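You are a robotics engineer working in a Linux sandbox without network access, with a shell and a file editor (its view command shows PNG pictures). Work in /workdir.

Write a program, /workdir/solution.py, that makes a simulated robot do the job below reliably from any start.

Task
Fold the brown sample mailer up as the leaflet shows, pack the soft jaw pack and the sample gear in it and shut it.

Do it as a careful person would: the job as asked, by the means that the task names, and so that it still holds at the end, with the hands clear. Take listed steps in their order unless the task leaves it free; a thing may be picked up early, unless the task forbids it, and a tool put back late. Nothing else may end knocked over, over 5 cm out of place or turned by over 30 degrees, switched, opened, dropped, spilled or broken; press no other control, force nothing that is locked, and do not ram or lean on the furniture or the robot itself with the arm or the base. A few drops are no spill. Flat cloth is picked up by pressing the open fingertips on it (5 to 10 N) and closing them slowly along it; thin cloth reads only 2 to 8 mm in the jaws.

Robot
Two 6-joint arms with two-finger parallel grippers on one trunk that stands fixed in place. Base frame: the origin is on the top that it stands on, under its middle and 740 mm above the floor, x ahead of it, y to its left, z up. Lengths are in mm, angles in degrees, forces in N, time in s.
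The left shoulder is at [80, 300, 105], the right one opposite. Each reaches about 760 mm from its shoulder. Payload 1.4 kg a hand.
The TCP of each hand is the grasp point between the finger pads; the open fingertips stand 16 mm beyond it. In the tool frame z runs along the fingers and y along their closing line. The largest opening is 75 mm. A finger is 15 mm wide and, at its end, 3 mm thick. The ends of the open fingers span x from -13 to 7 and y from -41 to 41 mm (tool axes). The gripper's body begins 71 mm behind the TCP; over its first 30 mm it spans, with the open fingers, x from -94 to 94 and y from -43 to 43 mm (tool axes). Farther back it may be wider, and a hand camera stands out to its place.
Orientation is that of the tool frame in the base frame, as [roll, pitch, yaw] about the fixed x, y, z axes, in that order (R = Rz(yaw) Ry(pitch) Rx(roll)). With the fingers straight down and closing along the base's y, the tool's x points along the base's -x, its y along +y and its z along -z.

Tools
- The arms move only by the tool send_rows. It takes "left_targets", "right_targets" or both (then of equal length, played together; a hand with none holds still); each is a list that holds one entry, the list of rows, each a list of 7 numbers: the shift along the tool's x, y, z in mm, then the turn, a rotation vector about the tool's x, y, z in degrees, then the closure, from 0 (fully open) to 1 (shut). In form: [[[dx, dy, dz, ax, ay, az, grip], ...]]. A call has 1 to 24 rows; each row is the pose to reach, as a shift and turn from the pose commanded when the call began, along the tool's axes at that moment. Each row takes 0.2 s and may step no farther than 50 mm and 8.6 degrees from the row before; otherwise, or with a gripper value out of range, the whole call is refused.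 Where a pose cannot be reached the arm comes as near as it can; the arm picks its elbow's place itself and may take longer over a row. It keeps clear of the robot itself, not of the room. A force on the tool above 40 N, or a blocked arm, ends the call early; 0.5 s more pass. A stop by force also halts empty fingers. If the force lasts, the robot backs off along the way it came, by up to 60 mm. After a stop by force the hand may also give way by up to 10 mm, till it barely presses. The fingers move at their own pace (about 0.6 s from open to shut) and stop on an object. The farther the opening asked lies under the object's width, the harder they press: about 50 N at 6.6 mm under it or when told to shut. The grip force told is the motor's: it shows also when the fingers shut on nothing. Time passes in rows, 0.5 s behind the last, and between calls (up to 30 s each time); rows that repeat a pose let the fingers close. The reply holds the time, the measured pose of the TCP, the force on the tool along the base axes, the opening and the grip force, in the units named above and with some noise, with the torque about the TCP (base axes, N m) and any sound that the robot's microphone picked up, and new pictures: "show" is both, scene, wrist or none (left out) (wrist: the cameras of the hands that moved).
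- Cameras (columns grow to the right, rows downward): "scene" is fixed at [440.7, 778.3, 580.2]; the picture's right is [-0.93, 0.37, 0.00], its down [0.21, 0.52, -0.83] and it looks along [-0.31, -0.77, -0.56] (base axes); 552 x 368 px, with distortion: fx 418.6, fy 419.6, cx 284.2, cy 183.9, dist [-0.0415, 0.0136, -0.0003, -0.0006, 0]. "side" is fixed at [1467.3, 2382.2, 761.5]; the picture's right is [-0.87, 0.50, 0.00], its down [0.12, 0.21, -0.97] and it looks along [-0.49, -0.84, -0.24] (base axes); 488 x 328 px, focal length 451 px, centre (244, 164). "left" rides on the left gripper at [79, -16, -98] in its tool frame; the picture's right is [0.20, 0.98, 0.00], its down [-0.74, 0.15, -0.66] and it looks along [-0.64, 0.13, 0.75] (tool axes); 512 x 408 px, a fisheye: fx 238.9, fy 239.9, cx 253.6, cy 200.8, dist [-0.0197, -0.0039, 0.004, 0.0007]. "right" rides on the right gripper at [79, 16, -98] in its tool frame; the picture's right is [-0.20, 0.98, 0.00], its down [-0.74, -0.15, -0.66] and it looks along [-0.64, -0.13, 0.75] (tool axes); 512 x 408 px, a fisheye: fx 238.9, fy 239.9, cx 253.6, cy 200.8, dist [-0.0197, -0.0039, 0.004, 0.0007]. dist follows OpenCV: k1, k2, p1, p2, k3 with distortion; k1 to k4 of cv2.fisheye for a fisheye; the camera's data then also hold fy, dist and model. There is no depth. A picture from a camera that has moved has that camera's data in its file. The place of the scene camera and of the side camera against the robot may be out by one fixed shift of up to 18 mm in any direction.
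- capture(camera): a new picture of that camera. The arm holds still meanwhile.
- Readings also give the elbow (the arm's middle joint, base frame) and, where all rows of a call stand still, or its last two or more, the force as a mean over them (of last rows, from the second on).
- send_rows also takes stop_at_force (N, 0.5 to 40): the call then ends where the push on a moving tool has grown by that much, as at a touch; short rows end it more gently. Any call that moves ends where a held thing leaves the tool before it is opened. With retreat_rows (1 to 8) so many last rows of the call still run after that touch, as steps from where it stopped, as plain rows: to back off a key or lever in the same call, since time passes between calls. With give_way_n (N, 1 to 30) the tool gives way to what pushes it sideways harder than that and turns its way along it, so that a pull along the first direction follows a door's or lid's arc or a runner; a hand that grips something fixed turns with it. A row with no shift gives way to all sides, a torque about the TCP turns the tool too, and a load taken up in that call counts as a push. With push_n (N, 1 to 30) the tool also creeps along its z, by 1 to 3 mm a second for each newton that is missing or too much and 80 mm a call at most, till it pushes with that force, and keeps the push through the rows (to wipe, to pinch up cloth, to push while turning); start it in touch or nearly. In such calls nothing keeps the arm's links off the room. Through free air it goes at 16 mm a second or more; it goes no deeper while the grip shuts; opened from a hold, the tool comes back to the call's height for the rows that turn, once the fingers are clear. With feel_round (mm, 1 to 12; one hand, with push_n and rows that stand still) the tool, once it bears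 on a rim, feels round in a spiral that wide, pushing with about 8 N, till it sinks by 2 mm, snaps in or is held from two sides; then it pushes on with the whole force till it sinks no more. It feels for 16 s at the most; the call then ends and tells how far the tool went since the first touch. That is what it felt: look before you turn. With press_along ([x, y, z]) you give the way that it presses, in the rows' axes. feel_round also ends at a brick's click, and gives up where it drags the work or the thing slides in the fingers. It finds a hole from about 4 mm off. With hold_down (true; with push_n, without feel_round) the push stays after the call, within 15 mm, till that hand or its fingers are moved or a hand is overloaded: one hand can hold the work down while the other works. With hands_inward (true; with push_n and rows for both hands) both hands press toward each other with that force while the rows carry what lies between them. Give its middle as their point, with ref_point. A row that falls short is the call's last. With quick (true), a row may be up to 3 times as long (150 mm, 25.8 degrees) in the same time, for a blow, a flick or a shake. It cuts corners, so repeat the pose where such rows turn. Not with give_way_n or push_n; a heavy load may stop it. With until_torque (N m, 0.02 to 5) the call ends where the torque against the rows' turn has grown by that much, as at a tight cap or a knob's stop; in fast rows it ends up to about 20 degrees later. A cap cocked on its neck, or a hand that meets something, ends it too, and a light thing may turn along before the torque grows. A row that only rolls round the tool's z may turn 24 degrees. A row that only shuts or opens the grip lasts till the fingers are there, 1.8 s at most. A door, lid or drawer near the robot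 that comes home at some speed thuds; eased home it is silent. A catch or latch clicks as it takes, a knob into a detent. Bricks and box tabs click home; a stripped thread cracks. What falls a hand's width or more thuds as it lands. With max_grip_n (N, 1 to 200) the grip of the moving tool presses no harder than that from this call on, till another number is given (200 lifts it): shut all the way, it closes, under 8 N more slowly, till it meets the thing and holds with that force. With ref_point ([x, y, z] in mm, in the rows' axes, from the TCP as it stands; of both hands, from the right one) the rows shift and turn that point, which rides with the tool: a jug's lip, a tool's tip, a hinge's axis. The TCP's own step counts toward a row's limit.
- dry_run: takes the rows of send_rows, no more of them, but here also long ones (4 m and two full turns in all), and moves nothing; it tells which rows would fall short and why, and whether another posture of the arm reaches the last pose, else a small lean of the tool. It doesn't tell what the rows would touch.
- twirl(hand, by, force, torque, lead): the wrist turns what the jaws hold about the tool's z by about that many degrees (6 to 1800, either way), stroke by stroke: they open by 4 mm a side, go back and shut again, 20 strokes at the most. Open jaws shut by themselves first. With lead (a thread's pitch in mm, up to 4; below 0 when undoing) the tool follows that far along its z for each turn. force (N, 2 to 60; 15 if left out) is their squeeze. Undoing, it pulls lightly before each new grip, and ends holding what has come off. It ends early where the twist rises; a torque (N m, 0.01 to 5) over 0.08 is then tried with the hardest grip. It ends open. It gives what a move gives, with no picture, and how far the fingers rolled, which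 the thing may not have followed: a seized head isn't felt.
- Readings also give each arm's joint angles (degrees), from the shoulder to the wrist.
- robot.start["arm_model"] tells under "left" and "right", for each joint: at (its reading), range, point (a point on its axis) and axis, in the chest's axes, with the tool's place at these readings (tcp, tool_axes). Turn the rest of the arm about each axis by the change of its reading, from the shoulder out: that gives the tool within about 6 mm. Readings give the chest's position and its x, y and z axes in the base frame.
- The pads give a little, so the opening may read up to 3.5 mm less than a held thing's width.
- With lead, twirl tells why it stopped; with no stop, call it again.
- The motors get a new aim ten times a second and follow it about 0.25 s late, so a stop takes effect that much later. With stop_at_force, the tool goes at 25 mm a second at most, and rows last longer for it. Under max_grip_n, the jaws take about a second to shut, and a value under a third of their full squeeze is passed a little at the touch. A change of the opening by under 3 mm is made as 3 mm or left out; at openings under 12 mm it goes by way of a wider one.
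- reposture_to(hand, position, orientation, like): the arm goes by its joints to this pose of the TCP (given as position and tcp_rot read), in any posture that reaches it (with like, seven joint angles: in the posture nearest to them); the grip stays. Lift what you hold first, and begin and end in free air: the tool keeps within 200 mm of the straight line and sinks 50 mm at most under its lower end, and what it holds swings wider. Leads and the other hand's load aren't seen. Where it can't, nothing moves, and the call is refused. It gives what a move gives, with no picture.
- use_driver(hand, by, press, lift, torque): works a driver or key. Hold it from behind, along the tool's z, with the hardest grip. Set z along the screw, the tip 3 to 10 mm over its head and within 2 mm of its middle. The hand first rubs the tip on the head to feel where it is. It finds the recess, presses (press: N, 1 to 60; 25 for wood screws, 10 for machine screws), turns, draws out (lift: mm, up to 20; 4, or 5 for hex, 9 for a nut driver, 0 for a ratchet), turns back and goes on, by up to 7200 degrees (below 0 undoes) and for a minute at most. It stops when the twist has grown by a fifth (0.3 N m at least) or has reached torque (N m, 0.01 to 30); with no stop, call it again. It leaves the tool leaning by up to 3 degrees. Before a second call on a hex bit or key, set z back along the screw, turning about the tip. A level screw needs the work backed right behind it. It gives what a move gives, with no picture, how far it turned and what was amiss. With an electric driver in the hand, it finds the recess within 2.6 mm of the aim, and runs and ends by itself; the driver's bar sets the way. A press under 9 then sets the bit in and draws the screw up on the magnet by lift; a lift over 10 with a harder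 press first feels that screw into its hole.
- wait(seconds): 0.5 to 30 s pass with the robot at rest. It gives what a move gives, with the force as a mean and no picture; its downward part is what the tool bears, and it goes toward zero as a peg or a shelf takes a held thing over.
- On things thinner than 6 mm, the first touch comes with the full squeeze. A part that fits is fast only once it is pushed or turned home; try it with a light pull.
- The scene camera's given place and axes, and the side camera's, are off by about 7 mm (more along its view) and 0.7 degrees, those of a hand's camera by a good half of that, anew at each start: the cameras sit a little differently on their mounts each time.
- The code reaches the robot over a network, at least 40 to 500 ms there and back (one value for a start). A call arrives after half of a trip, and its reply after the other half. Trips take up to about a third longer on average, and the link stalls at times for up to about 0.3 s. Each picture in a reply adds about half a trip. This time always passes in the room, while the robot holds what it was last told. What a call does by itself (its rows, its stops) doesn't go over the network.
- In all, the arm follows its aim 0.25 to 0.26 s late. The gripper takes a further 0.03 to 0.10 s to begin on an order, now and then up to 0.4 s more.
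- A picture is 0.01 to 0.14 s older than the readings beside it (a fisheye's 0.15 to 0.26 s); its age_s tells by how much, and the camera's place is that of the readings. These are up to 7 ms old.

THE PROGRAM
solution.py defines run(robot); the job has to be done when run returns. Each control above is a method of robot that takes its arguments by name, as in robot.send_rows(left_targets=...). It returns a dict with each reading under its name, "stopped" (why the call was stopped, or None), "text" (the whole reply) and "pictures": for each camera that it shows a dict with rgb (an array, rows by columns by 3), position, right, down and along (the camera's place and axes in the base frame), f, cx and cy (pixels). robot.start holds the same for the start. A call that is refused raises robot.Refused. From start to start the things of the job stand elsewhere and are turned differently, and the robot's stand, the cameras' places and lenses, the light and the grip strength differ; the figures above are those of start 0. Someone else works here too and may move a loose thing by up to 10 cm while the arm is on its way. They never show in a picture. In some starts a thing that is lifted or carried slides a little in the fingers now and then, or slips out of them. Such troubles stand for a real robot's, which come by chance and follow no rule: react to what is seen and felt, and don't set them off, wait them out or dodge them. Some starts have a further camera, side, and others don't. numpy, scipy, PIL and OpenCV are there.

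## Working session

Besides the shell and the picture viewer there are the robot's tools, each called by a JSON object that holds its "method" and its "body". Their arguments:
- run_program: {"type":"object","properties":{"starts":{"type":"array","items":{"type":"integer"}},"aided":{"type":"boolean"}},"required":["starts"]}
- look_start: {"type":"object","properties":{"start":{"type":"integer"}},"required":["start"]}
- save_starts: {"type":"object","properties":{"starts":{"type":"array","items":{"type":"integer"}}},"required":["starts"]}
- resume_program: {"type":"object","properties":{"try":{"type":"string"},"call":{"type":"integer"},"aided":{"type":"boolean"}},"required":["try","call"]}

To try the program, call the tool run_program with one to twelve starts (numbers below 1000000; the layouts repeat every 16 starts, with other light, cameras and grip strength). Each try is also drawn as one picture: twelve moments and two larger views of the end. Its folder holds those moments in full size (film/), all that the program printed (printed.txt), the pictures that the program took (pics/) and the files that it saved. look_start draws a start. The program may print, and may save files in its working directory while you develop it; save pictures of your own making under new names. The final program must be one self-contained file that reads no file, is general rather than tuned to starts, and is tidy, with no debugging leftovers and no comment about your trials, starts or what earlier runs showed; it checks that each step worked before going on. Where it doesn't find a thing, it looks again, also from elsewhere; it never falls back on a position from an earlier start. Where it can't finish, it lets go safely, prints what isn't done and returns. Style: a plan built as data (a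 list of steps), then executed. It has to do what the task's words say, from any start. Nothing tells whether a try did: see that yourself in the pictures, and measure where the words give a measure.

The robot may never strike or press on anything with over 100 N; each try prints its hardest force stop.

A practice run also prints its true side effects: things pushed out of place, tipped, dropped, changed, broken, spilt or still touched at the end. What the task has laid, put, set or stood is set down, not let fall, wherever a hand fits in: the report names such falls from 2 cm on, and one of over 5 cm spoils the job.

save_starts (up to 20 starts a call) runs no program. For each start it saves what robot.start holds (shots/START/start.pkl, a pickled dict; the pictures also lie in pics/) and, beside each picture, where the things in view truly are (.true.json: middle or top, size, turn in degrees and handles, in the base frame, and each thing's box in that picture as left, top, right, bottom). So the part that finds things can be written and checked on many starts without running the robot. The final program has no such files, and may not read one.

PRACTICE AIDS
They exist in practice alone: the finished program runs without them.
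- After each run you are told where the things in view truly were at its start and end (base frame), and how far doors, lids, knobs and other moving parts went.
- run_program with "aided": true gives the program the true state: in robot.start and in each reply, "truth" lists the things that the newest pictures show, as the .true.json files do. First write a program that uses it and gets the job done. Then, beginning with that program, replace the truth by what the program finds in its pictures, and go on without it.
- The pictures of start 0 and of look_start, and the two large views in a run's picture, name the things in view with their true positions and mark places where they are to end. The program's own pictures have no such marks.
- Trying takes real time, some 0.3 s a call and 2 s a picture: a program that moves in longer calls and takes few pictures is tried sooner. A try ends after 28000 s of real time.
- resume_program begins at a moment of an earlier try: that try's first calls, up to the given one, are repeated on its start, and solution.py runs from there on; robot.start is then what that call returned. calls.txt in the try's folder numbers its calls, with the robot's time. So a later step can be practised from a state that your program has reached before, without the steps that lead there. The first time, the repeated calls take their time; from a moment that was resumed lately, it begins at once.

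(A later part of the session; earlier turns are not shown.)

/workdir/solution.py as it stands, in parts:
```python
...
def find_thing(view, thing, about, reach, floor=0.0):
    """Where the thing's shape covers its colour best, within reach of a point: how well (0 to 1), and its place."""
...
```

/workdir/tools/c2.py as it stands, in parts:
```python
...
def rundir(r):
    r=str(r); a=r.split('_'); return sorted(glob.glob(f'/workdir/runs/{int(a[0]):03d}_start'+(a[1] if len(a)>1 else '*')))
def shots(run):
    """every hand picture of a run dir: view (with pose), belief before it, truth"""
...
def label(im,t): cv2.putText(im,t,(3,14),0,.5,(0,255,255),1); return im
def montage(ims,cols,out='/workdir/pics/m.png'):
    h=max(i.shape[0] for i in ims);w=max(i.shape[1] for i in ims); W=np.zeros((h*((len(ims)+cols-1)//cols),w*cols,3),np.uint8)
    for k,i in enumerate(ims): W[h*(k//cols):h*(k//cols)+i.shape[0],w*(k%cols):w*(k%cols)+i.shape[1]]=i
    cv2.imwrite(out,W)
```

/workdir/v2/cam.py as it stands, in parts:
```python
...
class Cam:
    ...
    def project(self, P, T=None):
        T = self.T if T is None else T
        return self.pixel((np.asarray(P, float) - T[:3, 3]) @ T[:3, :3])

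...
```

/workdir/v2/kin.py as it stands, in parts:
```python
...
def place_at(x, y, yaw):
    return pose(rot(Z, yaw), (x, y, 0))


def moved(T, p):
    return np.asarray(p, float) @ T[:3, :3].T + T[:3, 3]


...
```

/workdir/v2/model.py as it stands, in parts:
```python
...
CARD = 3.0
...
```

{"method": "run_program", "body": {"starts": [0,2,3,5], "aided": true}}

```text
start 0: the program ran to its end; ended at 725 s after 340 calls; force stops 0; side effects: none; picture: runs/069_start0/film.png
truly, at the start (base frame, mm): brown sample mailer middle [209.0, 88.0, 2.0], turned 106.0 degrees; soft jaw pack middle [246.0, 379.0, 10.0], turned -64.0 degrees; brown sample mailer inside top [206.0, 87.0, 3.0], turned 106.0 degrees; sample gear middle [109.0, -145.0, 9.0], turned -9.0 degrees; thumb nut middle [315.0, -388.0, 7.0], turned 90.0 degrees; brown sample mailer right front ear middle [258.0, 227.0, 2.0], turned to -0.0 degrees (shut 90.0, open 0.0); thumb nut middle [250.0, -388.0, 7.0], turned 90.0 degrees; brown sample mailer front wall middle [293.0, 112.0, 2.0], turned to 0.0 degrees (shut 90.0, open 0.0); saddle clamp middle [255.0, -468.0, 8.0], turned 97.0 degrees; brown sample mailer right wall top middle [164.0, 245.0, 2.0], turned to 0.0 degrees (shut 90.0, open 0.0); brown sample mailer right outer wall middle [173.0, 212.0, 2.0], turned to -0.0 degrees (shut 90.0, open 0.0); ribbed hand grip middle [165.0, -379.0, 24.0], turned 90.0 degrees; brown sample mailer left inner wall middle [264.0, -100.0, 2.0], turned to 0.0 degrees (shut 90.0, open 0.0); brown sample mailer right inner wall middle [155.0, 276.0, 2.0], turned to 0.0 degrees (shut 90.0, open 0.0); knob holder middle [165.0, -378.0, 4.0], turned 90.0 degrees; brown sample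 mailer left wall top middle [255.0, -68.0, 2.0], turned to 0.0 degrees (shut 90.0, open 0.0)
truly, at the end (base frame, mm): brown sample mailer middle [288.0, 0.0, 2.0], turned -89.0 degrees; soft jaw pack middle [246.0, 379.0, 10.0], turned -64.0 degrees; brown sample mailer inside top [292.0, 0.0, 3.0], turned -89.0 degrees; sample gear middle [287.0, -339.0, 9.0], turned -58.0 degrees; thumb nut middle [315.0, -388.0, 7.0], turned 90.0 degrees; thumb nut middle [250.0, -388.0, 7.0], turned 90.0 degrees; ribbed hand grip middle [165.0, -379.0, 24.0], turned 90.0 degrees; knob holder middle [165.0, -378.0, 4.0], turned 90.0 degrees; brown sample mailer right lid wing middle [363.0, -108.0, 116.0], turned to 0.1 degrees (shut 90.0, open 0.0); saddle clamp middle [255.0, -468.0, 8.0], turned 97.0 degrees; knurled work stop middle [210.0, 585.0, 7.0], turned 90.0 degrees; brown sample mailer right wall top middle [290.0, -95.0, 63.0], turned to 82.4 degrees (shut 90.0, open 0.0); brown sample mailer right outer wall middle [290.0, -99.0, 32.0], turned to 89.6 degrees (shut 90.0, open 0.0); brown sample mailer right inner wall middle [290.0, -92.0, 33.0], turned to 96.9 degrees (shut 90.0, open 0.0); brown sample mailer right front ear middle [258.0, -96.0, 31.0], turned to 89.5 degrees (shut 90.0, open 0.0); half shell middle [165.0, -468.0, 8.0], turned 84.0 degrees
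truly, parts that move: brown sample mailer right front ear turns from 90 (shut) to 0 (open) degrees: -0 at the start, -0 to 141.2 on the way, 89.5 at the end; brown sample mailer front wall turns from 90 (shut) to 0 (open) degrees: 0 at the start, 0 to 131 on the way, 88.9 at the end; brown sample mailer right wall top turns from 90 (shut) to 0 (open) degrees: 0 at the start, -0.6 to 96.5 on the way, 82.4 at the end; brown sample mailer right outer wall turns from 90 (shut) to 0 (open) degrees: -0 at the start, -0.2 to 90.4 on the way, 89.6 at the end; brown sample mailer left inner wall turns from 90 (shut) to 0 (open) degrees: 0 at the start, 0 to 110 on the way, 99.7 at the end; brown sample mailer right inner wall turns from 90 (shut) to 0 (open) degrees: 0 at the start, -0.1 to 107.2 on the way, 96.9 at the end; brown sample mailer left wall top turns from 90 (shut) to 0 (open) degrees: 0 at the start, -0.7 to 85.4 on the way, 79.5 at the end; brown sample mailer right back ear turns from 90 (shut) to 0 (open) degrees: 0 at the start, -34 to 138.3 on the way, 89.5 at the end
0@26 
1@40 
2@61 gear 0.95 [1. 0.] aside [ 280. -340.   70.]
3@71 front=16 left -35.0 -1 w61.1 at-1.6 w56.4 w56.1
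4@85 front=76 
   78 butt l(73,51,8) e(-4,1,2) w75.0 front=22 
   80 50 l(56,52,32) e(-3,2,-1) w75.0 front=49
5@103 tuck=13 carry left [-1, -35, 8] 22/22 w55.8 at-1.1 w49.6 w49.6
6@120 Merr[-8.   1.   0.4] tilt0 front=71[76] back=83[88] lid=-16[-23] tuck=13[5?] lbe=-34[-18] rbe=-34[-35?] rw=-1 
   114 squashed r(-4,-53,27) e(9,2,3) w0.0 front=71 back=149 lid=-36 lbe=-34 rbe=-34 rw=-6
7@146 Merr[-10.4   3.9   0.4] tilt0 front=76 back=77 tuck=13 lbe=-16 ri=12 rbe=-16 carry left [-1, 35, 8] 13/21 carry right [-1, -35, 8] 5/5 w58.9 at-2.1 w54.2 w53.9
8@156 Merr[-11.5   1.5   0.6] tilt0 li=12 w58.6 at-2.7 w55.5 w55.5
9@177 front=66 lid=-16 lfe=81 lbe=79
10@198 rfe=82 rbe=81
11@235 back=87 lfe=81 lbe=79 
   211 righted r(-17,97,17) e(3,0,-5) w2.8 front=87 back=91 lbe=89 
   217 clamped r(-1,97,13) e(1,1,-1) w2.2 back=83 lfe=89 walls 87.3 85.3 
   222 roll5 l(28,-103,70) e(1,-0,-1) w60.5 ro=90 rt=6 ri=20 rfe=90 rbe=90 
   224 roll9 l(19,-83,29) e(1,12,3) w28.5 lfe=91 lbe=91 rt=85 ri=70 226!heard: click, click 
   227 pushed l(18,-93,23) e(4,2,3) w9.6 rt=80 ri=100
12@261 walls 88.8 89.1 
   246 roll5 r(28,104,71) e(1,1,-1) w61.1 lo=90 lt=7 li=21 lfe=90 lbe=90 
   248 roll9 r(19,90,28) e(1,-5,2) w21.1 lt=96 li=65 
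   251 pushed r(20,91,26) e(6,-4,6) w18.3 lt=85 li=80 253!heard: click, click 
   254 pushed r(19,95,21) e(5,0,3) w9.3 lt=83 li=98
Could not pack the soft jaw pack yet: the soft jaw pack is not where it was.
  295 
Could not pack the soft jaw pack yet: the soft jaw pack is not where it was.
  340 inside 0.00 inside 0.00
Not done: pack the soft jaw pack; pack the sample gear; fold in the first wing; fold in the second wing; bend the tuck flap; shut the lid.
real 1635s cpu 46s

start 2: the program ran to its end; ended at 705 s after 298 calls; force stops 0; side effects: none; picture: runs/069_start2/film.png
truly, at the start (base frame, mm): brown sample mailer middle [237.0, 88.0, 2.0], turned 119.0 degrees; soft jaw pack middle [204.0, 385.0, 10.0], turned 147.0 degrees; brown sample mailer inside top [233.0, 86.0, 3.0], turned 119.0 degrees; sample gear middle [261.0, -220.0, 9.0], turned -144.0 degrees; knurled work stop middle [210.0, 585.0, 7.0], turned 90.0 degrees; thumb nut middle [315.0, -388.0, 7.0], turned 90.0 degrees; chuck cover middle [85.0, 620.0, 12.0], turned 110.0 degrees; chuck piston middle [220.0, 675.0, 19.0], turned 90.0 degrees; thumb nut middle [250.0, -388.0, 7.0], turned 90.0 degrees; saddle clamp middle [255.0, -468.0, 8.0], turned 97.0 degrees; brown sample mailer left inner wall middle [333.0, -83.0, 2.0], turned to 0.0 degrees (shut 90.0, open 0.0); ribbed hand grip middle [165.0, -379.0, 24.0], turned 90.0 degrees; knob holder middle [165.0, -378.0, 4.0], turned 90.0 degrees; brown sample mailer left wall top middle [316.0, -54.0, 2.0], turned to 0.0 degrees (shut 90.0, open 0.0); brown sample mailer right inner wall middle [141.0, 259.0, 2.0], turned to 0.0 degrees (shut 90.0, open 0.0); saddle clamp middle [255.0, -543.0, 8.0],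 turned 85.0 degrees
truly, at the end (base frame, mm): brown sample mailer middle [288.0, 13.0, 2.0], turned -91.0 degrees; soft jaw pack middle [204.0, 385.0, 10.0], turned 147.0 degrees; brown sample mailer inside top [292.0, 13.0, 3.0], turned -91.0 degrees; sample gear middle [288.0, -351.0, 9.0], turned -143.0 degrees; brown sample mailer right front ear middle [247.0, -84.0, 35.0], turned to 81.9 degrees (shut 90.0, open 0.0); brown sample mailer right back ear middle [318.0, -87.0, 31.0], turned to 78.4 degrees (shut 90.0, open 0.0); brown sample mailer front wall middle [225.0, 15.0, 31.0], turned to 77.1 degrees (shut 90.0, open 0.0); brown sample mailer right lid wing middle [375.0, -97.0, 109.0], turned to -20.8 degrees (shut 90.0, open 0.0); brown sample mailer right outer wall middle [285.0, -116.0, 2.0], turned to 0.4 degrees (shut 90.0, open 0.0); brown sample mailer right wall top middle [284.0, -149.0, 2.0], turned to -0.5 degrees (shut 90.0, open 0.0); brown sample mailer left inner wall middle [292.0, 165.0, 44.0], turned to 28.7 degrees (shut 90.0, open 0.0); brown sample mailer lid middle [370.0, 11.0, 112.0], turned to -25.8 degrees (shut 90.0, open 0.0); brown sample mailer right inner wall middle [283.0, -182.0, 9.0], turned to 12.8 degrees (shut 90.0, open 0.0); brown sample mailer left wall top middle [292.0, 173.0, 12.0], turned to 72.2 degrees (shut 90.0, open 0.0); brown sample mailer back wall middle [345.0, 12.0, 32.0], turned to 89.1 degrees (shut 90.0, open 0.0); brown sample mailer tuck flap middle [401.0, 11.0, 187.0], turned to 12.7 degrees (shut 90.0, open 0.0)
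truly, parts that move: brown sample mailer left inner wall turns from 90 (shut) to 0 (open) degrees: 0 at the start, 0 to 52.9 on the way, 28.7 at the end; brown sample mailer left wall top turns from 90 (shut) to 0 (open) degrees: 0 at the start, -0.6 to 133.2 on the way, 72.2 at the end; brown sample mailer right inner wall turns from 90 (shut) to 0 (open) degrees: 0 at the start, -0.1 to 31.2 on the way, 12.8 at the end; brown sample mailer right front ear turns from 90 (shut) to 0 (open) degrees: -0 at the start, -0 to 142 on the way, 81.9 at the end; brown sample mailer front wall turns from 90 (shut) to 0 (open) degrees: 0 at the start, 0 to 132.3 on the way, 77.1 at the end; brown sample mailer right outer wall turns from 90 (shut) to 0 (open) degrees: -0 at the start, -0.2 to 0.6 on the way, 0.4 at the end; brown sample mailer right wall top turns from 90 (shut) to 0 (open) degrees: 0 at the start, -1.6 to 2.9 on the way, -0.5 at the end; brown sample mailer right back ear turns from 90 (shut) to 0 (open) degrees: 0 at the start, -70.4 to 135.9 on the way, 78.4 at the end
0@26 26r:0.59/282
1@40 
2@61 gear 0.94 [-1.  1.] aside [ 290. -350.    1.]
3@71 front=17 left 35.0 -1 w61.2 at-2.2 w59.2 w57.5
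4@85 front=77 
   78 butt l(74,52,6) e(-3,2,1) w75.1 front=21 
   80 50 l(57,53,31) e(-2,3,-1) w75.1 front=49
5@103 tuck=14 carry left [-1, -35, 8] 19/19 w55.8 at-0.6 w50.3 w50.0
6@120 front=70[77] back=159[90] lid=-52[-24] tuck=13[8] lbe=-70[-39] rbe=-69[-35?] rw=-6[0] 
   114 squashed r(2,-57,19) e(15,-2,-4) w0.0 front=70 back=159 lid=-52 lbe=-70 rbe=-69 rw=-6
7@146 front=77 back=82 lid=-25 lbe=-34[-38] ri=13 rbe=-36 rw=-1 carry left [-1, 35, 8] 13/21 carry right [-1, -35, 8] 5/5 w58.8 at-2.1 w54.4 w54.4
  failed 156 w58.5 at-3.9 w54.1 w44.5
8@165 li=13 w59.8 at-5.5 w56.4 w56.4
9@185 front=67 tuck=13 lfe=82 lbe=78 lw=-21[0]
10@205 rfe=82 rbe=79 rw=-13[0]
  failed 251 front=77[70?] lfe=82 lbe=78 ro=0[38] rt=72[0] ri=26[13] rfe=92[82] rbe=93[79] 
   218 righted r(-21,98,20) e(2,1,-5) w2.4 front=87 back=92 lbe=90 
   224 clamped r(-1,98,12) e(1,1,-2) w2.0 back=89 lfe=90 walls 88.4 88.4 
   229 roll5 l(25,-107,68) e(-2,-4,-3) w61.2 ro=16 rt=102 ri=28 
   231 roll9 l(22,-92,26) e(4,3,0) w22.4 ro=2 rt=133 rfe=96 rbe=96 
   234 pushed l(19,-94,26) e(5,1,6) w2.7 ro=-0 rt=121 ri=43 rfe=92 rbe=92 
   237 pushed l(19,-94,25) e(5,1,7) w2.7  
   240 pushed l(19,-94,24) e(5,1,7) w2.7  
   243 pushed l(19,-94,23) e(5,1,8) w2.7 rt=119 ri=46 
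   246 pushed l(19,-94,23) e(5,1,9) w2.7 ri=49 251l:0.57/253
  failed 297 front=77[70?] lfe=82 lbe=78 rt=72[0] ri=29[13] 
   264 righted r(-22,98,23) e(2,1,-5) w2.4 front=88 lbe=90 ro=6 rfe=82 rbe=79 
   270 clamped r(1,99,13) e(3,2,-1) w2.0 lfe=89 272l:0.55/429 walls 87.8 88.7 
   275 roll5 l(28,-104,69) e(1,-1,-2) w58.5 ro=9 rt=102 ri=31 
   277 roll9 l(19,-95,27) e(1,-0,1) w11.2 ro=-0 rt=121 ri=43 rfe=91 rbe=92 
   280 pushed l(20,-93,24) e(6,2,4) w2.7 rt=116 ri=49 
   283 pushed l(19,-93,24) e(5,2,6) w2.7  
   286 pushed l(19,-92,24) e(5,3,7) w2.7  
   289 pushed l(19,-93,23) e(5,2,7) w2.7 ri=51 
   292 pushed l(19,-93,21) e(5,2,7) w2.7 
Not done: roll in the first side; roll in the second side; pack the soft jaw pack; pack the sample gear; fold in the first wing; fold in the second wing; bend the tuck flap; shut the lid.
real 1625s cpu 45s

start 3: the program ran to its end; ended at 237 s after 113 calls; force stops 0; side effects: none; picture: runs/069_start3/film.png
truly, at the start (base frame, mm): brown sample mailer middle [214.0, -4.0, 2.0], turned 85.0 degrees; soft jaw pack middle [326.0, 276.0, 10.0], turned 1.0 degrees; brown sample mailer inside top [210.0, -4.0, 3.0], turned 85.0 degrees; sample gear middle [291.0, -317.0, 9.0], turned 124.0 degrees; brown sample mailer right inner wall middle [232.0, 191.0, 2.0], turned to 0.0 degrees (shut 90.0, open 0.0); brown sample mailer left front ear middle [288.0, -131.0, 2.0], turned to -0.0 degrees (shut 90.0, open 0.0); thumb nut middle [315.0, -488.0, 7.0], turned 90.0 degrees; brown sample mailer right front ear middle [310.0, 107.0, 2.0], turned to -0.0 degrees (shut 90.0, open 0.0); brown sample mailer right wall top middle [229.0, 158.0, 2.0], turned to 0.0 degrees (shut 90.0, open 0.0); brown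 sample mailer left inner wall middle [196.0, -199.0, 2.0], turned to 0.0 degrees (shut 90.0, open 0.0); thumb nut middle [250.0, -488.0, 7.0], turned 90.0 degrees; brown sample mailer left wall top middle [199.0, -166.0, 2.0], turned to 0.0 degrees (shut 90.0, open 0.0); brown sample mailer right outer wall middle [226.0, 124.0, 2.0], turned to -0.0 degrees (shut 90.0, open 0.0); brown sample mailer left outer wall middle [202.0, -132.0, 2.0], turned to -0.0 degrees (shut 90.0, open 0.0); knurled work stop middle [210.0, 485.0, 7.0], turned 90.0 degrees; ribbed hand grip middle [165.0, -479.0, 24.0], turned 90.0 degrees
truly, at the end (base frame, mm): brown sample mailer middle [259.0, 117.0, 2.0], turned 179.0 degrees; soft jaw pack middle [297.0, 360.0, 10.0], turned -1.0 degrees; brown sample mailer inside top [259.0, 113.0, 3.0], turned 179.0 degrees; sample gear middle [291.0, -317.0, 9.0], turned 124.0 degrees; brown sample mailer tuck flap middle [255.0, -136.0, 8.0], turned to 14.1 degrees (shut 90.0, open 0.0); brown sample mailer lid middle [256.0, -55.0, 2.0], turned to -0.0 degrees (shut 90.0, open 0.0); brown sample mailer right lid wing middle [146.0, -54.0, 2.0], turned to 1.0 degrees (shut 90.0, open 0.0); brown sample mailer back wall middle [257.0, 30.0, 2.0], turned to 0.0 degrees (shut 90.0, open 0.0); brown sample mailer right back ear middle [137.0, 34.0, 2.0], turned to 0.9 degrees (shut 90.0, open 0.0); brown sample mailer left lid wing middle [365.0, -57.0, 2.0], turned to 0.2 degrees (shut 90.0, open 0.0); thumb nut middle [315.0, -488.0, 7.0], turned 90.0 degrees; thumb nut middle [250.0, -488.0, 7.0], turned 90.0 degrees; ribbed hand grip middle [165.0, -479.0, 24.0], turned 90.0 degrees; knob holder middle [165.0, -478.0, 4.0], turned 90.0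 degrees; brown sample mailer left back ear middle [377.0, 30.0, 2.0], turned to 0.1 degrees (shut 90.0, open 0.0); brown sample mailer right outer wall middle [130.0, 120.0, 2.0], turned to 0.0 degrees (shut 90.0, open 0.0)
truly, parts that move: brown sample mailer right inner wall turns from 90 (shut) to 0 (open) degrees: 0 at the start, 0 to 0 on the way, 0 at the end; brown sample mailer left front ear turns from 90 (shut) to 0 (open) degrees: -0 at the start, -0 to -0 on the way, 0 at the end; brown sample mailer right front ear turns from 90 (shut) to 0 (open) degrees: -0 at the start, -0 to -0 on the way, 0 at the end; brown sample mailer right wall top turns from 90 (shut) to 0 (open) degrees: 0 at the start, 0 to 0.1 on the way, 0.1 at the end; brown sample mailer left inner wall turns from 90 (shut) to 0 (open) degrees: 0 at the start, 0 to 0 on the way, -0 at the end; brown sample mailer left wall top turns from 90 (shut) to 0 (open) degrees: 0 at the start, 0 to 0 on the way, -0 at the end; brown sample mailer right outer wall turns from 90 (shut) to 0 (open) degrees: -0 at the start, -0 to 0.7 on the way, 0 at the end; brown sample mailer left outer wall turns from 90 (shut) to 0 (open) degrees: -0 at the start, -0 to 0.1 on the way, -0 at the end
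0@26 Merr[ 8.6 -2.2 -0.1] tilt0
1@40 Merr[ 8.6 -2.2 -0.1] tilt0 pack 0.95 [-2. -1.] aside [300. 360.   0.]
2@43 Merr[ 8.6 -2.2 -0.1] tilt0
3@52 Merr[ 9.5 -4.1  0.3] tilt0 front=17 right -70.0 1 w61.2 at-3.3 w59.1 w55.9
4@66 Merr[9.4 1.9 0.2] tilt0 front=76 
   59 butt r(74,-52,6) e(-4,-2,1) w75.0 front=22 
   61 50 r(55,-54,31) e(-4,-4,-1) w75.0 front=49
  failed 85 carry left [-1, -35, 8] 25/25 w55.9 at-0.4 w45.1 w42.6
  failed 94 Merr[ 9.  -0.1 -0.6] tilt0 w57.5 at0.5 w47.4 w41.2
  failed 103 Merr[8.7 0.8 0.1] tilt0 w55.0 at-0.8 w46.7 w39.3
  failed 112 Merr[ 9.3 -1.5 -0.3] tilt0 tuck=14[7] w55.9 at-1.0 w48.5 w48.3
Not done: lift the tuck flap; stand the back wall up; lift the edge of the first side; lift the edge of the second side; fold in the ears of the second side; fold in the ears of the first side; roll in the first side; roll in the second side; pack the soft jaw pack; pack the sample gear; fold in the first wing; fold in the second wing; bend the tuck flap; shut the lid.
real 447s cpu 16s

start 5: the program ran to its end; ended at 189 s after 93 calls; force stops 0; side effects: none; picture: runs/069_start5/film.png
truly, at the start (base frame, mm): brown sample mailer middle [210.0, 63.0, 2.0], turned 111.0 degrees; soft jaw pack middle [283.0, 323.0, 10.0], turned -151.0 degrees; brown sample mailer inside top [207.0, 61.0, 3.0], turned 111.0 degrees; sample gear middle [297.0, -222.0, 9.0], turned 117.0 degrees; brown sample mailer right front ear middle [247.0, 206.0, 2.0], turned to -0.0 degrees (shut 90.0, open 0.0); thumb nut middle [265.0, -438.0, 7.0], turned 90.0 degrees; brown sample mailer left inner wall middle [281.0, -120.0, 2.0], turned to 0.0 degrees (shut 90.0, open 0.0); brown sample mailer front wall middle [291.0, 94.0, 2.0], turned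 to 0.0 degrees (shut 90.0, open 0.0); thumb nut middle [200.0, -438.0, 7.0], turned 90.0 degrees; brown sample mailer left wall top middle [269.0, -89.0, 2.0], turned to 0.0 degrees (shut 90.0, open 0.0); brown sample mailer right wall top middle [152.0, 215.0, 2.0], turned to 0.0 degrees (shut 90.0, open 0.0); brown sample mailer right outer wall middle [164.0, 183.0, 2.0], turned to -0.0 degrees (shut 90.0, open 0.0); brown sample mailer right inner wall middle [140.0, 246.0, 2.0], turned to 0.0 degrees (shut 90.0, open 0.0); brown sample mailer left outer wall middle [257.0, -57.0, 2.0], turned to -0.0 degrees (shut 90.0, open 0.0); brown sample mailer left front ear middle [333.0, -18.0, 2.0], turned to -0.0 degrees (shut 90.0, open 0.0); saddle clamp middle [205.0, -518.0, 8.0], turned 97.0 degrees
truly, at the end (base frame, mm): brown sample mailer middle [155.0, 28.0, 2.0], turned 119.0 degrees; soft jaw pack middle [284.0, 356.0, 10.0], turned 180.0 degrees; brown sample mailer inside top [152.0, 26.0, 3.0], turned 119.0 degrees; sample gear middle [309.0, -395.0, 9.0], turned 117.0 degrees; brown sample mailer right front ear middle [171.0, 174.0, 2.0], turned to 0.3 degrees (shut 90.0, open 0.0); brown sample mailer front wall middle [231.0, 70.0, 2.0], turned to 0.0 degrees (shut 90.0, open 0.0); brown sample mailer right outer wall middle [92.0, 140.0, 2.0], turned to 0.1 degrees (shut 90.0, open 0.0); brown sample mailer right wall top middle [76.0, 170.0, 2.0], turned to -0.0 degrees (shut 90.0, open 0.0); thumb nut middle [265.0, -438.0, 7.0], turned 90.0 degrees; brown sample mailer right inner wall middle [59.0, 199.0, 2.0], turned to -0.0 degrees (shut 90.0, open 0.0); thumb nut middle [200.0, -438.0, 7.0], turned 90.0 degrees; brown sample mailer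 right back ear middle [22.0, 90.0, 2.0], turned to 0.2 degrees (shut 90.0, open 0.0); brown sample mailer back wall middle [79.0, -15.0, 2.0], turned to -0.0 degrees (shut 90.0, open 0.0); brown sample mailer left inner wall middle [251.0, -143.0, 2.0], turned to -0.0 degrees (shut 90.0, open 0.0); ribbed hand grip middle [115.0, -429.0, 24.0], turned 90.0 degrees; brown sample mailer left front ear middle [288.0, -35.0, 2.0], turned to 0.3 degrees (shut 90.0, open 0.0)
truly, parts that move: brown sample mailer right front ear turns from 90 (shut) to 0 (open) degrees: -0 at the start, -0 to 0.3 on the way, 0.3 at the end; brown sample mailer left inner wall turns from 90 (shut) to 0 (open) degrees: 0 at the start, 0 to 0 on the way, -0 at the end; brown sample mailer front wall turns from 90 (shut) to 0 (open) degrees: 0 at the start, 0 to 0.4 on the way, 0 at the end; brown sample mailer left wall top turns from 90 (shut) to 0 (open) degrees: 0 at the start, 0 to 0 on the way, -0 at the end; brown sample mailer right wall top turns from 90 (shut) to 0 (open) degrees: 0 at the start, 0 to 0 on the way, -0 at the end; brown sample mailer right outer wall turns from 90 (shut) to 0 (open) degrees: -0 at the start, -0 to 0.2 on the way, 0.1 at the end; brown sample mailer right inner wall turns from 90 (shut) to 0 (open) degrees: 0 at the start, 0 to 0 on the way, -0 at the end; brown sample mailer left outer wall turns from 90 (shut) to 0 (open) degrees: -0 at the start, -0 to 0.2 on the way, 0 at the end
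0@26 Merr[9.1 3.5 0.9] tilt0
1@40 Merr[9.1 3.5 0.9] tilt0 pack 0.95 [-1. -1.] aside [280. 350.   0.]
2@55 Merr[9.1 3.5 0.9] tilt0 gear 0.94 [ 0. -1.] aside [ 320. -390.    4.]
  failed 65 left 35.0 -1 w60.9 at-13.0 w57.3 w44.1
  failed 74 left 35.0 -1 w62.1 at-12.5 w51.0 w45.3 shifted [-18. -12.   3.] 0.12
  failed 83 left 35.0 -1 w59.7 at-14.1 w50.1 w44.4 shifted [-24. -12.   3.] 0.06
  failed 92 left 70.0 -1 w60.6 at-10.5 w52.2 w46.5 shifted [-18.  -6.   3.] 0.61
Not done: lift the front wall; stand the front wall up; lift the tuck flap; stand the back wall up; lift the edge of the first side; lift the edge of the second side; fold in the ears of the second side; fold in the ears of the first side; roll in the first side; roll in the second side; pack the soft jaw pack; pack the sample gear; fold in the first wing; fold in the second wing; bend the tuck flap; shut the lid.
real 344s cpu 14s
```

```bash
cd /workdir; cat tools/trace.py; python3 tools/trace.py 69_5 56 74 | cut -c1-170;  python3 tools/trace.py 69_0 62 71 | cut -c1-170; python3 tools/trace.py 69_3 76 112 | cut -c1-170
```

```text
"""trace.py RUN_START a b: where the fingertips were (mailer frame by belief) after each call"""
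exec(open('/workdir/tools/c2.py').read())
L=pickle.load(open(rundir(sys.argv[1])[0]+'/log.pkl','rb')); a,b=map(int,sys.argv[2:4]); last={}; before={}
v=lambda a:",".join(f"{x:.0f}" for x in a)
for l in L:
    last.update(l['d'])
    if not a<=l['n']<=b: continue
    B=Belief(l['mounts']); B.x=l['x']; o=[]
    for s in SIDES:
        q=ik(s,reading(last,s)); T=inv(B.mailer())@B.tool(s,q)@TIP; A=inv(B.mailer())@B.tool(s,l['goal'][s])@TIP
        if s in before and abs(before[s]-q).max()<0.3 and s not in l['pics']: continue
        before[s]=q
        o.append(f"{s[0]}({v(T[:3,3])}) e({v((T-A)[:3,3])}) w{last[s+'_gripper_width']:.0f} g{last[s+'_grasp_force']:.0f} F({v(np.array(last[s+'_contact_force'])@B.mailer()[:3,:3])})")
    f=l.get('fits'); M=l['fresh'].get('M')
    print(l['n'],l['name'][:4],*o,*([f"fit {x[1]:.2f}/{x[2]}" for x in f] if f else []),f"M({v(B.place())})" if l['pics'] else '',f"true({v([*M['centre'][:2],M['yaw']-90])})" if M else '',*[x[:150] for x in l['d']['text'].split('\n') if any(w in x for w in ('stopped','heard','out of reach'))])
56 send l(163,186,121) e(1,-1,1) w75 g0 F(0,-1,-0) r(-61,-371,120) e(0,-0,0) w74 g0 F(-1,-0,-0)  
57 send l(88,33,43) e(1,-2,0) w75 g0 F(-1,-0,0)  
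58 capt l(88,33,43) e(1,-2,0) w75 g0 F(-1,-0,0) fit 0.81/233 M(219,67,22) true(210,63,21)
59 send l(93,33,9) e(1,-2,-0) w61 g0 F(-0,-0,1)  
60 send l(74,35,-2) e(-7,0,-3) w61 g0 F(2,-2,0)  
61 send l(74,34,-5) e(0,-1,-6) w57 g8 F(2,-1,11)  
62 send l(61,35,10) e(-8,-1,-11) w44 g0 F(2,-1,9)  
63 wait  
64 send l(71,36,62) e(-1,0,2) w75 g0 F(0,0,-2)  
65 capt l(71,36,62) e(-1,0,2) w75 g0 F(0,0,-2) fit 0.78/212 M(217,68,22) true(200,58,22)
66 send l(87,34,43) e(-0,-1,0) w75 g0 F(-0,0,-0)  
67 capt l(87,34,43) e(-0,-1,0) w75 g0 F(-0,0,-0) fit 0.84/259 M(203,65,23) true(200,58,22)
68 send l(93,33,9) e(1,-2,-0) w62 g0 F(-1,2,0)  
69 send l(74,35,-2) e(-7,0,-3) w62 g0 F(1,-1,-0)  
70 send l(75,35,-6) e(0,-0,-7) w51 g10 F(2,0,10)  
71 send l(63,36,10) e(-6,0,-11) w45 g0 F(3,1,10)  
72 wait  
73 send l(72,35,62) e(0,-0,1) w75 g0 F(-1,-2,-0)  
74 capt l(72,35,62) e(0,-0,1) w75 g0 F(-1,-2,-0) fit 0.89/195 M(204,64,23) true(185,48,24)
62 send l(152,176,120) e(0,0,-0) w75 g0 F(-1,1,-0) r(-17,-401,119) e(-1,-0,-1) w75 g0 F(1,-0,1)  
63 send l(87,-37,42) e(-0,-2,-1) w75 g0 F(-0,1,-1)  
64 capt l(87,-37,42) e(-0,-2,-1) w75 g0 F(-0,1,-1) fit 0.90/210 M(203,89,16) true(209,88,16)
65 send l(92,-36,9) e(0,-1,-1) w61 g0 F(-3,3,0)  
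66 send l(85,-38,2) e(4,-3,1) w61 g1 F(2,-1,3)  
67 send l(87,-39,-1) e(2,-1,-2) w56 g10 F(3,-0,14)  
68 send l(79,-39,19) e(-1,-2,-1) w56 g9 F(3,-0,11)  
69 wait  
70 send l(83,-37,63) e(0,0,2) w75 g0 F(-1,1,-1)  
71 capt l(83,-37,63) e(0,0,2) w75 g0 F(-1,1,-1) fit 0.96/153 M(203,89,16) true(208,88,16)
76 send l(-86,-9,77) e(169,-54,35) w63 g0 F(-2,0,0) r(-400,-35,120) e(-0,2,-0) w75 g0 F(1,-1,-0)  
77 send l(-257,47,42) e(-3,2,0) w74 g0 F(1,-1,-0)  
78 capt l(-257,47,42) e(-3,2,0) w74 g0 F(1,-1,-0) fit 0.92/129 M(262,100,90) true(254,99,90)
79 send l(-260,45,10) e(0,0,0) w56 g0 F(0,1,1)  
80 send l(-255,44,3) e(-6,-1,3) w56 g1 F(1,-0,1)  
81 send l(-258,46,1) e(-4,2,-0) w45 g11 F(-3,1,15)  
82 send l(-253,45,13) e(-2,1,-4) w43 g0 F(-4,-1,8)  
83 wait  
84 send l(-253,45,56) e(-0,1,-1) w75 g0 F(3,0,-1)  
85 capt l(-253,45,56) e(-0,1,-1) w75 g0 F(3,0,-1) fit 0.91/119 M(261,99,90) true(256,103,89)
86 send l(-255,45,43) e(-0,0,1) w75 g0 F(1,0,0)  
87 capt l(-255,45,43) e(-0,0,1) w75 g0 F(1,0,0) fit 0.95/139 M(263,105,90) true(256,103,89)
88 send l(-258,46,10) e(2,1,1) w57 g0 F(4,0,-1)  
89 send l(-255,44,3) e(-6,-1,2) w58 g1 F(3,1,2)  
90 send l(-258,46,1) e(-3,1,-0) w47 g12 F(-3,-0,15)  
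91 send l(-251,44,12) e(1,0,-4) w41 g0 F(-3,-1,10)  
92 wait  
93 send l(-254,44,57) e(0,-1,-0) w75 g0 F(1,0,-0)  
94 capt l(-254,44,57) e(0,-1,-0) w75 g0 F(1,0,-0) fit 0.96/125 M(263,104,90) true(256,110,90)
95 send l(-256,45,43) e(-1,0,0) w75 g0 F(-1,-0,0)  
96 capt l(-256,45,43) e(-1,0,0) w75 g0 F(-1,-0,0) fit 0.92/146 M(265,110,89) true(256,110,90)
97 send l(-260,45,10) e(-0,-0,1) w55 g0 F(-4,-2,0)  
98 send l(-255,44,3) e(-6,-1,2) w55 g1 F(-3,-1,3)  
99 send l(-257,46,0) e(-3,2,-1) w47 g7 F(-1,1,15)  
100 send l(-250,45,11) e(1,1,-5) w39 g0 F(-3,0,10)  
101 wait  
102 send l(-253,45,57) e(-0,1,-0) w74 g0 F(-1,-1,-1)  
103 capt l(-253,45,57) e(-0,1,-0) w74 g0 F(-1,-1,-1) fit 0.98/124 M(265,110,90) true(257,116,89)
104 send l(-255,45,41) e(-0,0,-1) w74 g0 F(2,0,-0)  
105 capt l(-255,45,41) e(-0,0,-1) w74 g0 F(2,0,-0) fit 0.92/147 M(266,117,89) true(257,116,89)
106 send l(-259,45,9) e(1,0,-0) w56 g0 F(3,1,-0)  
107 send l(-254,44,3) e(-5,-1,2) w56 g1 F(-4,-1,1)  
108 send l(-257,46,0) e(-3,2,-1) w48 g9 F(-2,0,14)  
109 send l(-251,45,15) e(-1,0,-1) w48 g8 F(-4,0,11)  
110 wait  
111 send l(-253,44,57) e(-1,0,-0) w75 g0 F(-0,-0,-0)  
112 capt l(-253,44,57) e(-1,0,-0) w75 g0 F(-0,-0,-0) fit 0.92/128 M(266,116,89) true(259,117,89)
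```

```bash
cd /workdir && python3 tools/trace.py 69_0 262 300 | cut -c1-150; cat v2/things.py
```

```text
262 send l(-10,-331,128) e(1,-1,3) w75 g0 F(0,1,-2) r(-12,300,119) e(2,1,-1) w75 g0 F(-1,-1,-0)  
263 capt l(-10,-331,128) e(1,-1,3) w75 g0 F(0,1,-2) M(283,-1,181) true(288,0,-179)
264 send l(-21,-301,120) e(-1,-0,0) w75 g0 F(1,-0,0)  
265 send r(-3,329,125) e(0,0,-0) w75 g0 F(-0,1,1)  
266 capt r(-3,329,125) e(0,0,-0) w75 g0 F(-0,1,1) M(283,-1,181) true(288,0,-179)
267 send r(-14,300,120) e(-1,1,0) w75 g0 F(1,-1,-1)  
268 send l(50,-202,110) e(-0,0,0) w75 g0 F(0,1,-1)  
269 capt l(50,-202,110) e(-0,0,0) w75 g0 F(0,1,-1) M(283,-1,181) true(288,0,-179)
270 send l(-21,-301,119) e(0,-0,-1) w75 g0 F(0,-0,-0)  
271 send r(55,198,111) e(-0,-0,1) w75 g0 F(-0,-0,-1)  
272 capt r(55,198,111) e(-0,-0,1) w75 g0 F(-0,-0,-1) M(283,-1,181) true(288,0,-179)
273 send r(-13,299,119) e(0,0,-1) w75 g0 F(-0,-0,0)  
274 send l(-103,-350,111) e(-2,0,1) w75 g0 F(1,-0,-0)  
275 capt l(-103,-350,111) e(-2,0,1) w75 g0 F(1,-0,-0) M(283,-1,181) true(288,0,-179)
276 send l(-168,-89,320) e(-165,-59,205) w75 g0 F(-1,1,2)  
277 send l(-1,-32,111) e(2,-2,-4) w75 g0 F(0,-0,1)  
278 capt l(-1,-32,111) e(2,-2,-4) w75 g0 F(0,-0,1) fit 0.80/394 M(283,-1,181) true(288,0,-179)
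279 send l(-61,-423,94) e(-95,-39,24) w75 g0 F(1,-0,-1)  
280 send l(36,-382,69) e(1,2,-1) w75 g0 F(1,0,0)  
281 capt l(36,-382,69) e(1,2,-1) w75 g0 F(1,0,0) M(280,-1,181) true(288,0,-179)
282 send l(36,-378,33) e(1,2,-2) w75 g0 F(0,0,0)  
283 capt l(36,-378,33) e(1,2,-2) w75 g0 F(0,0,0) M(280,-1,181) true(288,0,-179)
284 send l(36,-379,70) e(0,1,-0) w75 g0 F(0,1,-0)  
285 capt l(36,-379,70) e(0,1,-0) w75 g0 F(0,1,-0) M(280,-1,181) true(288,0,-179)
286 send l(38,-381,34) e(2,1,-1) w75 g0 F(0,-1,-0)  
287 capt l(38,-381,34) e(2,1,-1) w75 g0 F(0,-1,-0) M(280,-1,181) true(288,0,-179)
288 send l(37,-381,72) e(1,1,2) w75 g0 F(-0,-1,0)  
289 capt l(37,-381,72) e(1,1,2) w75 g0 F(-0,-1,0) M(280,-1,181) true(288,0,-179)
290 send l(37,-380,33) e(2,1,-2) w75 g0 F(-1,0,0)  
291 capt l(37,-380,33) e(2,1,-2) w75 g0 F(-1,0,0) M(280,-1,181) true(288,0,-179)
292 send l(35,-380,71) e(-1,1,1) w75 g0 F(-0,1,-0)  
293 capt l(35,-380,71) e(-1,1,1) w75 g0 F(-0,1,-0) M(280,-1,181) true(288,0,-179)
294 send l(36,-380,33) e(1,1,-2) w75 g0 F(-0,1,-0)  
295 capt l(36,-380,33) e(1,1,-2) w75 g0 F(-0,1,-0) M(280,-1,181) true(288,0,-179)
296 send l(19,-319,94) e(45,-19,-26) w75 g0 F(2,0,-2)  
297 send l(-28,-299,123) e(-2,1,3) w75 g0 F(-1,-0,-0)  
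298 capt l(-28,-299,123) e(-2,1,3) w75 g0 F(-1,-0,-0) M(280,-1,181) true(288,0,-179)
299 capt r(-13,300,119) e(1,0,-1) w75 g0 F(-0,1,0) fit 0.93/212 fit 0.93/162 M(280,-1,181) true(288,0,-179)
300 send l(-14,-45,130) e(-9,-15,20) w75 g0 F(-0,1,1)  
# ---------------------------------------------------------------- Finding the things to pack

# size: length, width (across the grip) and height. turns: the yaws of the hand, against the thing's own, that can grip it.
Thing = namedtuple("Thing", "name size outline turns colour")
PACK = Thing("soft jaw pack", (85, 45, 20), ((42.5, 22.5), (-42.5, 22.5), (-42.5, -22.5), (42.5, -22.5)), (0, 180),
             lambda r, g, b: (b - g > 0.15) & (b - r > 0.3))
GEAR = Thing("sample gear", (52, 52, 18), tuple((25 * np.cos(a), 25 * np.sin(a)) for a in np.arange(16) * np.pi / 8), range(0, 360, 20),
             lambda r, g, b: (g - b > 0.45) & (r - g > 0.05) | (abs(r - g - 0.05) < 0.07) & (g > 5.42))


def find_thing(view, thing, about, reach, floor=0.0):
    """Where the thing's shape covers its colour best, within reach of a point: how well (0 to 1), and its place."""
    mask = cv2.morphologyEx(thing.colour(*view.logs).astype(np.uint8), cv2.MORPH_CLOSE, np.ones((7, 7), np.uint8))
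    corners = np.array([(x, y, floor + z) for x, y in thing.outline for z in (0, thing.size[2])])
    clear = (view.blind == 0) | (mask > 0)

    def shape(place, scale=1.0):
        image = np.zeros_like(mask)
        uv = view.project(moved(place_at(*place), corners * (scale, scale, 1)))
        cv2.fillConvexPoly(image, cv2.convexHull(np.clip(8 * uv, -8000, 12000).astype(np.int32)), 1, shift=3)
        return image > 0

    def merit(place):
        inside = shape(place)
        both, size = np.count_nonzero(inside & blob), np.count_nonzero(inside)
        return both / (max(np.count_nonzero(inside & clear), 0.8 * size, 150) + np.count_nonzero(blob) - both)

    grid = np.stack(np.meshgrid(*[np.arange(c - reach, c + reach, 3.0) for c in about[:2]]), -1)
    plan = remapped(mask.astype(np.float32), view.project(np.dstack([grid, np.full(grid.shape[:2], floor + 0.7 * thing.size[2])])))
    peaks = cv2.GaussianBlur(plan, (0, 0), 4) - cv2.GaussianBlur(plan, (0, 0), 12)
    found = [(0, None)]
    while peaks.max() > 0.25 and len(found) < 5:
        centre = grid.reshape(-1, 2)[peaks.argmax()]
        peaks[norm(grid - centre, axis=2) < 45] = 0
        blob = (mask > 0) & np.any([shape((*centre, yaw), 1.6) for yaw in range(0, 180, 30)], 0)
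        place = max((np.r_[centre, yaw] for yaw in range(0, 180, 20)), key=merit)
        for step in (8, 8, 4, 4, 2, 2, 1, 1):
            for axis in np.eye(3):
                place = max((place + k * step * axis for k in (0, 1, -1)), key=merit)
        around = shape(place, 1.6) & ~shape(place) & clear
        on_table = around.any() and np.mean((view.brown + mask)[around] == 0) > 0.45
        found.append((merit(place) * (floor > 0 or on_table and not shape(place)[[0, -1]].any()), place))
    return max(found, key=lambda pair: pair[0])


def litter(view, spots, radius, besides):
    """The share of the table round each spot that isn't bare; what lies at the points besides doesn't count."""
    disc = np.array([(x, y) for x in range(-radius, radius + 1, 4) for y in range(-radius, radius + 1, 4) if np.hypot(x, y) <= radius])
    xy = spots[:, None] + disc
    tones = remapped(view.tones, view.project(np.dstack([xy, 0 * xy[..., 0]])))
    odd = (abs(tones - np.median(tones, (0, 1))) > (0.45, 0.25, 0.25)).any(2)
    return (odd & (norm(xy[:, :, None] - besides, axis=3).min(2) > 20)).mean(1)
```

```bash
cd /workdir && cat > tools/things.py <<'E'
"""things.py THING RUN_START n n ...: thing finder on logged pictures -> pics/m.png"""
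exec(open('/workdir/tools/c2.py').read())
ims=[]
for a in sys.argv[1:]:
    if a in ('PACK','GEAR'): thing=globals()[a]
    elif '_' in a: S={f['n']:f for f in shots(rundir(a)[0])}; r=a
    else:
        f=S[int(a)]; v,B=f['make'](); t=f['true'].get(thing.name); c=t['centre']
        merit,place=find_thing(v,thing,c[:2],130,CARD*(c[2]>11.5))
        print(r,a,v.side,f'{merit:.2f}',place,'true',c,t['yaw'])
        im=v.rgb[...,::-1].copy(); mask=thing.colour(*v.logs).astype(np.uint8)
        cv2.drawContours(im,cv2.findContours(mask,cv2.RETR_LIST,cv2.CHAIN_APPROX_NONE)[0],-1,(0,255,255),1)
        if place is not None:
            P=np.array([(x,y,z) for x,y in thing.outline for z in (0,thing.size[2])]); cv2.polylines(im,[cv2.convexHull(v.project(moved(place_at(*place),P)).astype(np.int32))],True,(0,0,255),1)
        ims.append(label(im[:330,30:480].copy(),f'{r} {a} {merit:.2f}'))
montage(ims,3)
E
python3 tools/things.py PACK 69_0 263 269 275 281 283 287
```

```text
69_0 263 left 0.00 None true [246.0, 379.0, 10.0] -64.0
69_0 269 left 0.00 None true [246.0, 379.0, 10.0] -64.0
69_0 275 left 0.99 [238. 382. 116.] true [246.0, 379.0, 10.0] -64.0
69_0 281 left 0.90 [238. 376. 116.] true [246.0, 379.0, 10.0] -64.0
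69_0 283 left 0.86 [238. 376. 117.] true [246.0, 379.0, 10.0] -64.0
69_0 287 left 0.86 [239. 377. 115.] true [246.0, 379.0, 10.0] -64.0
```

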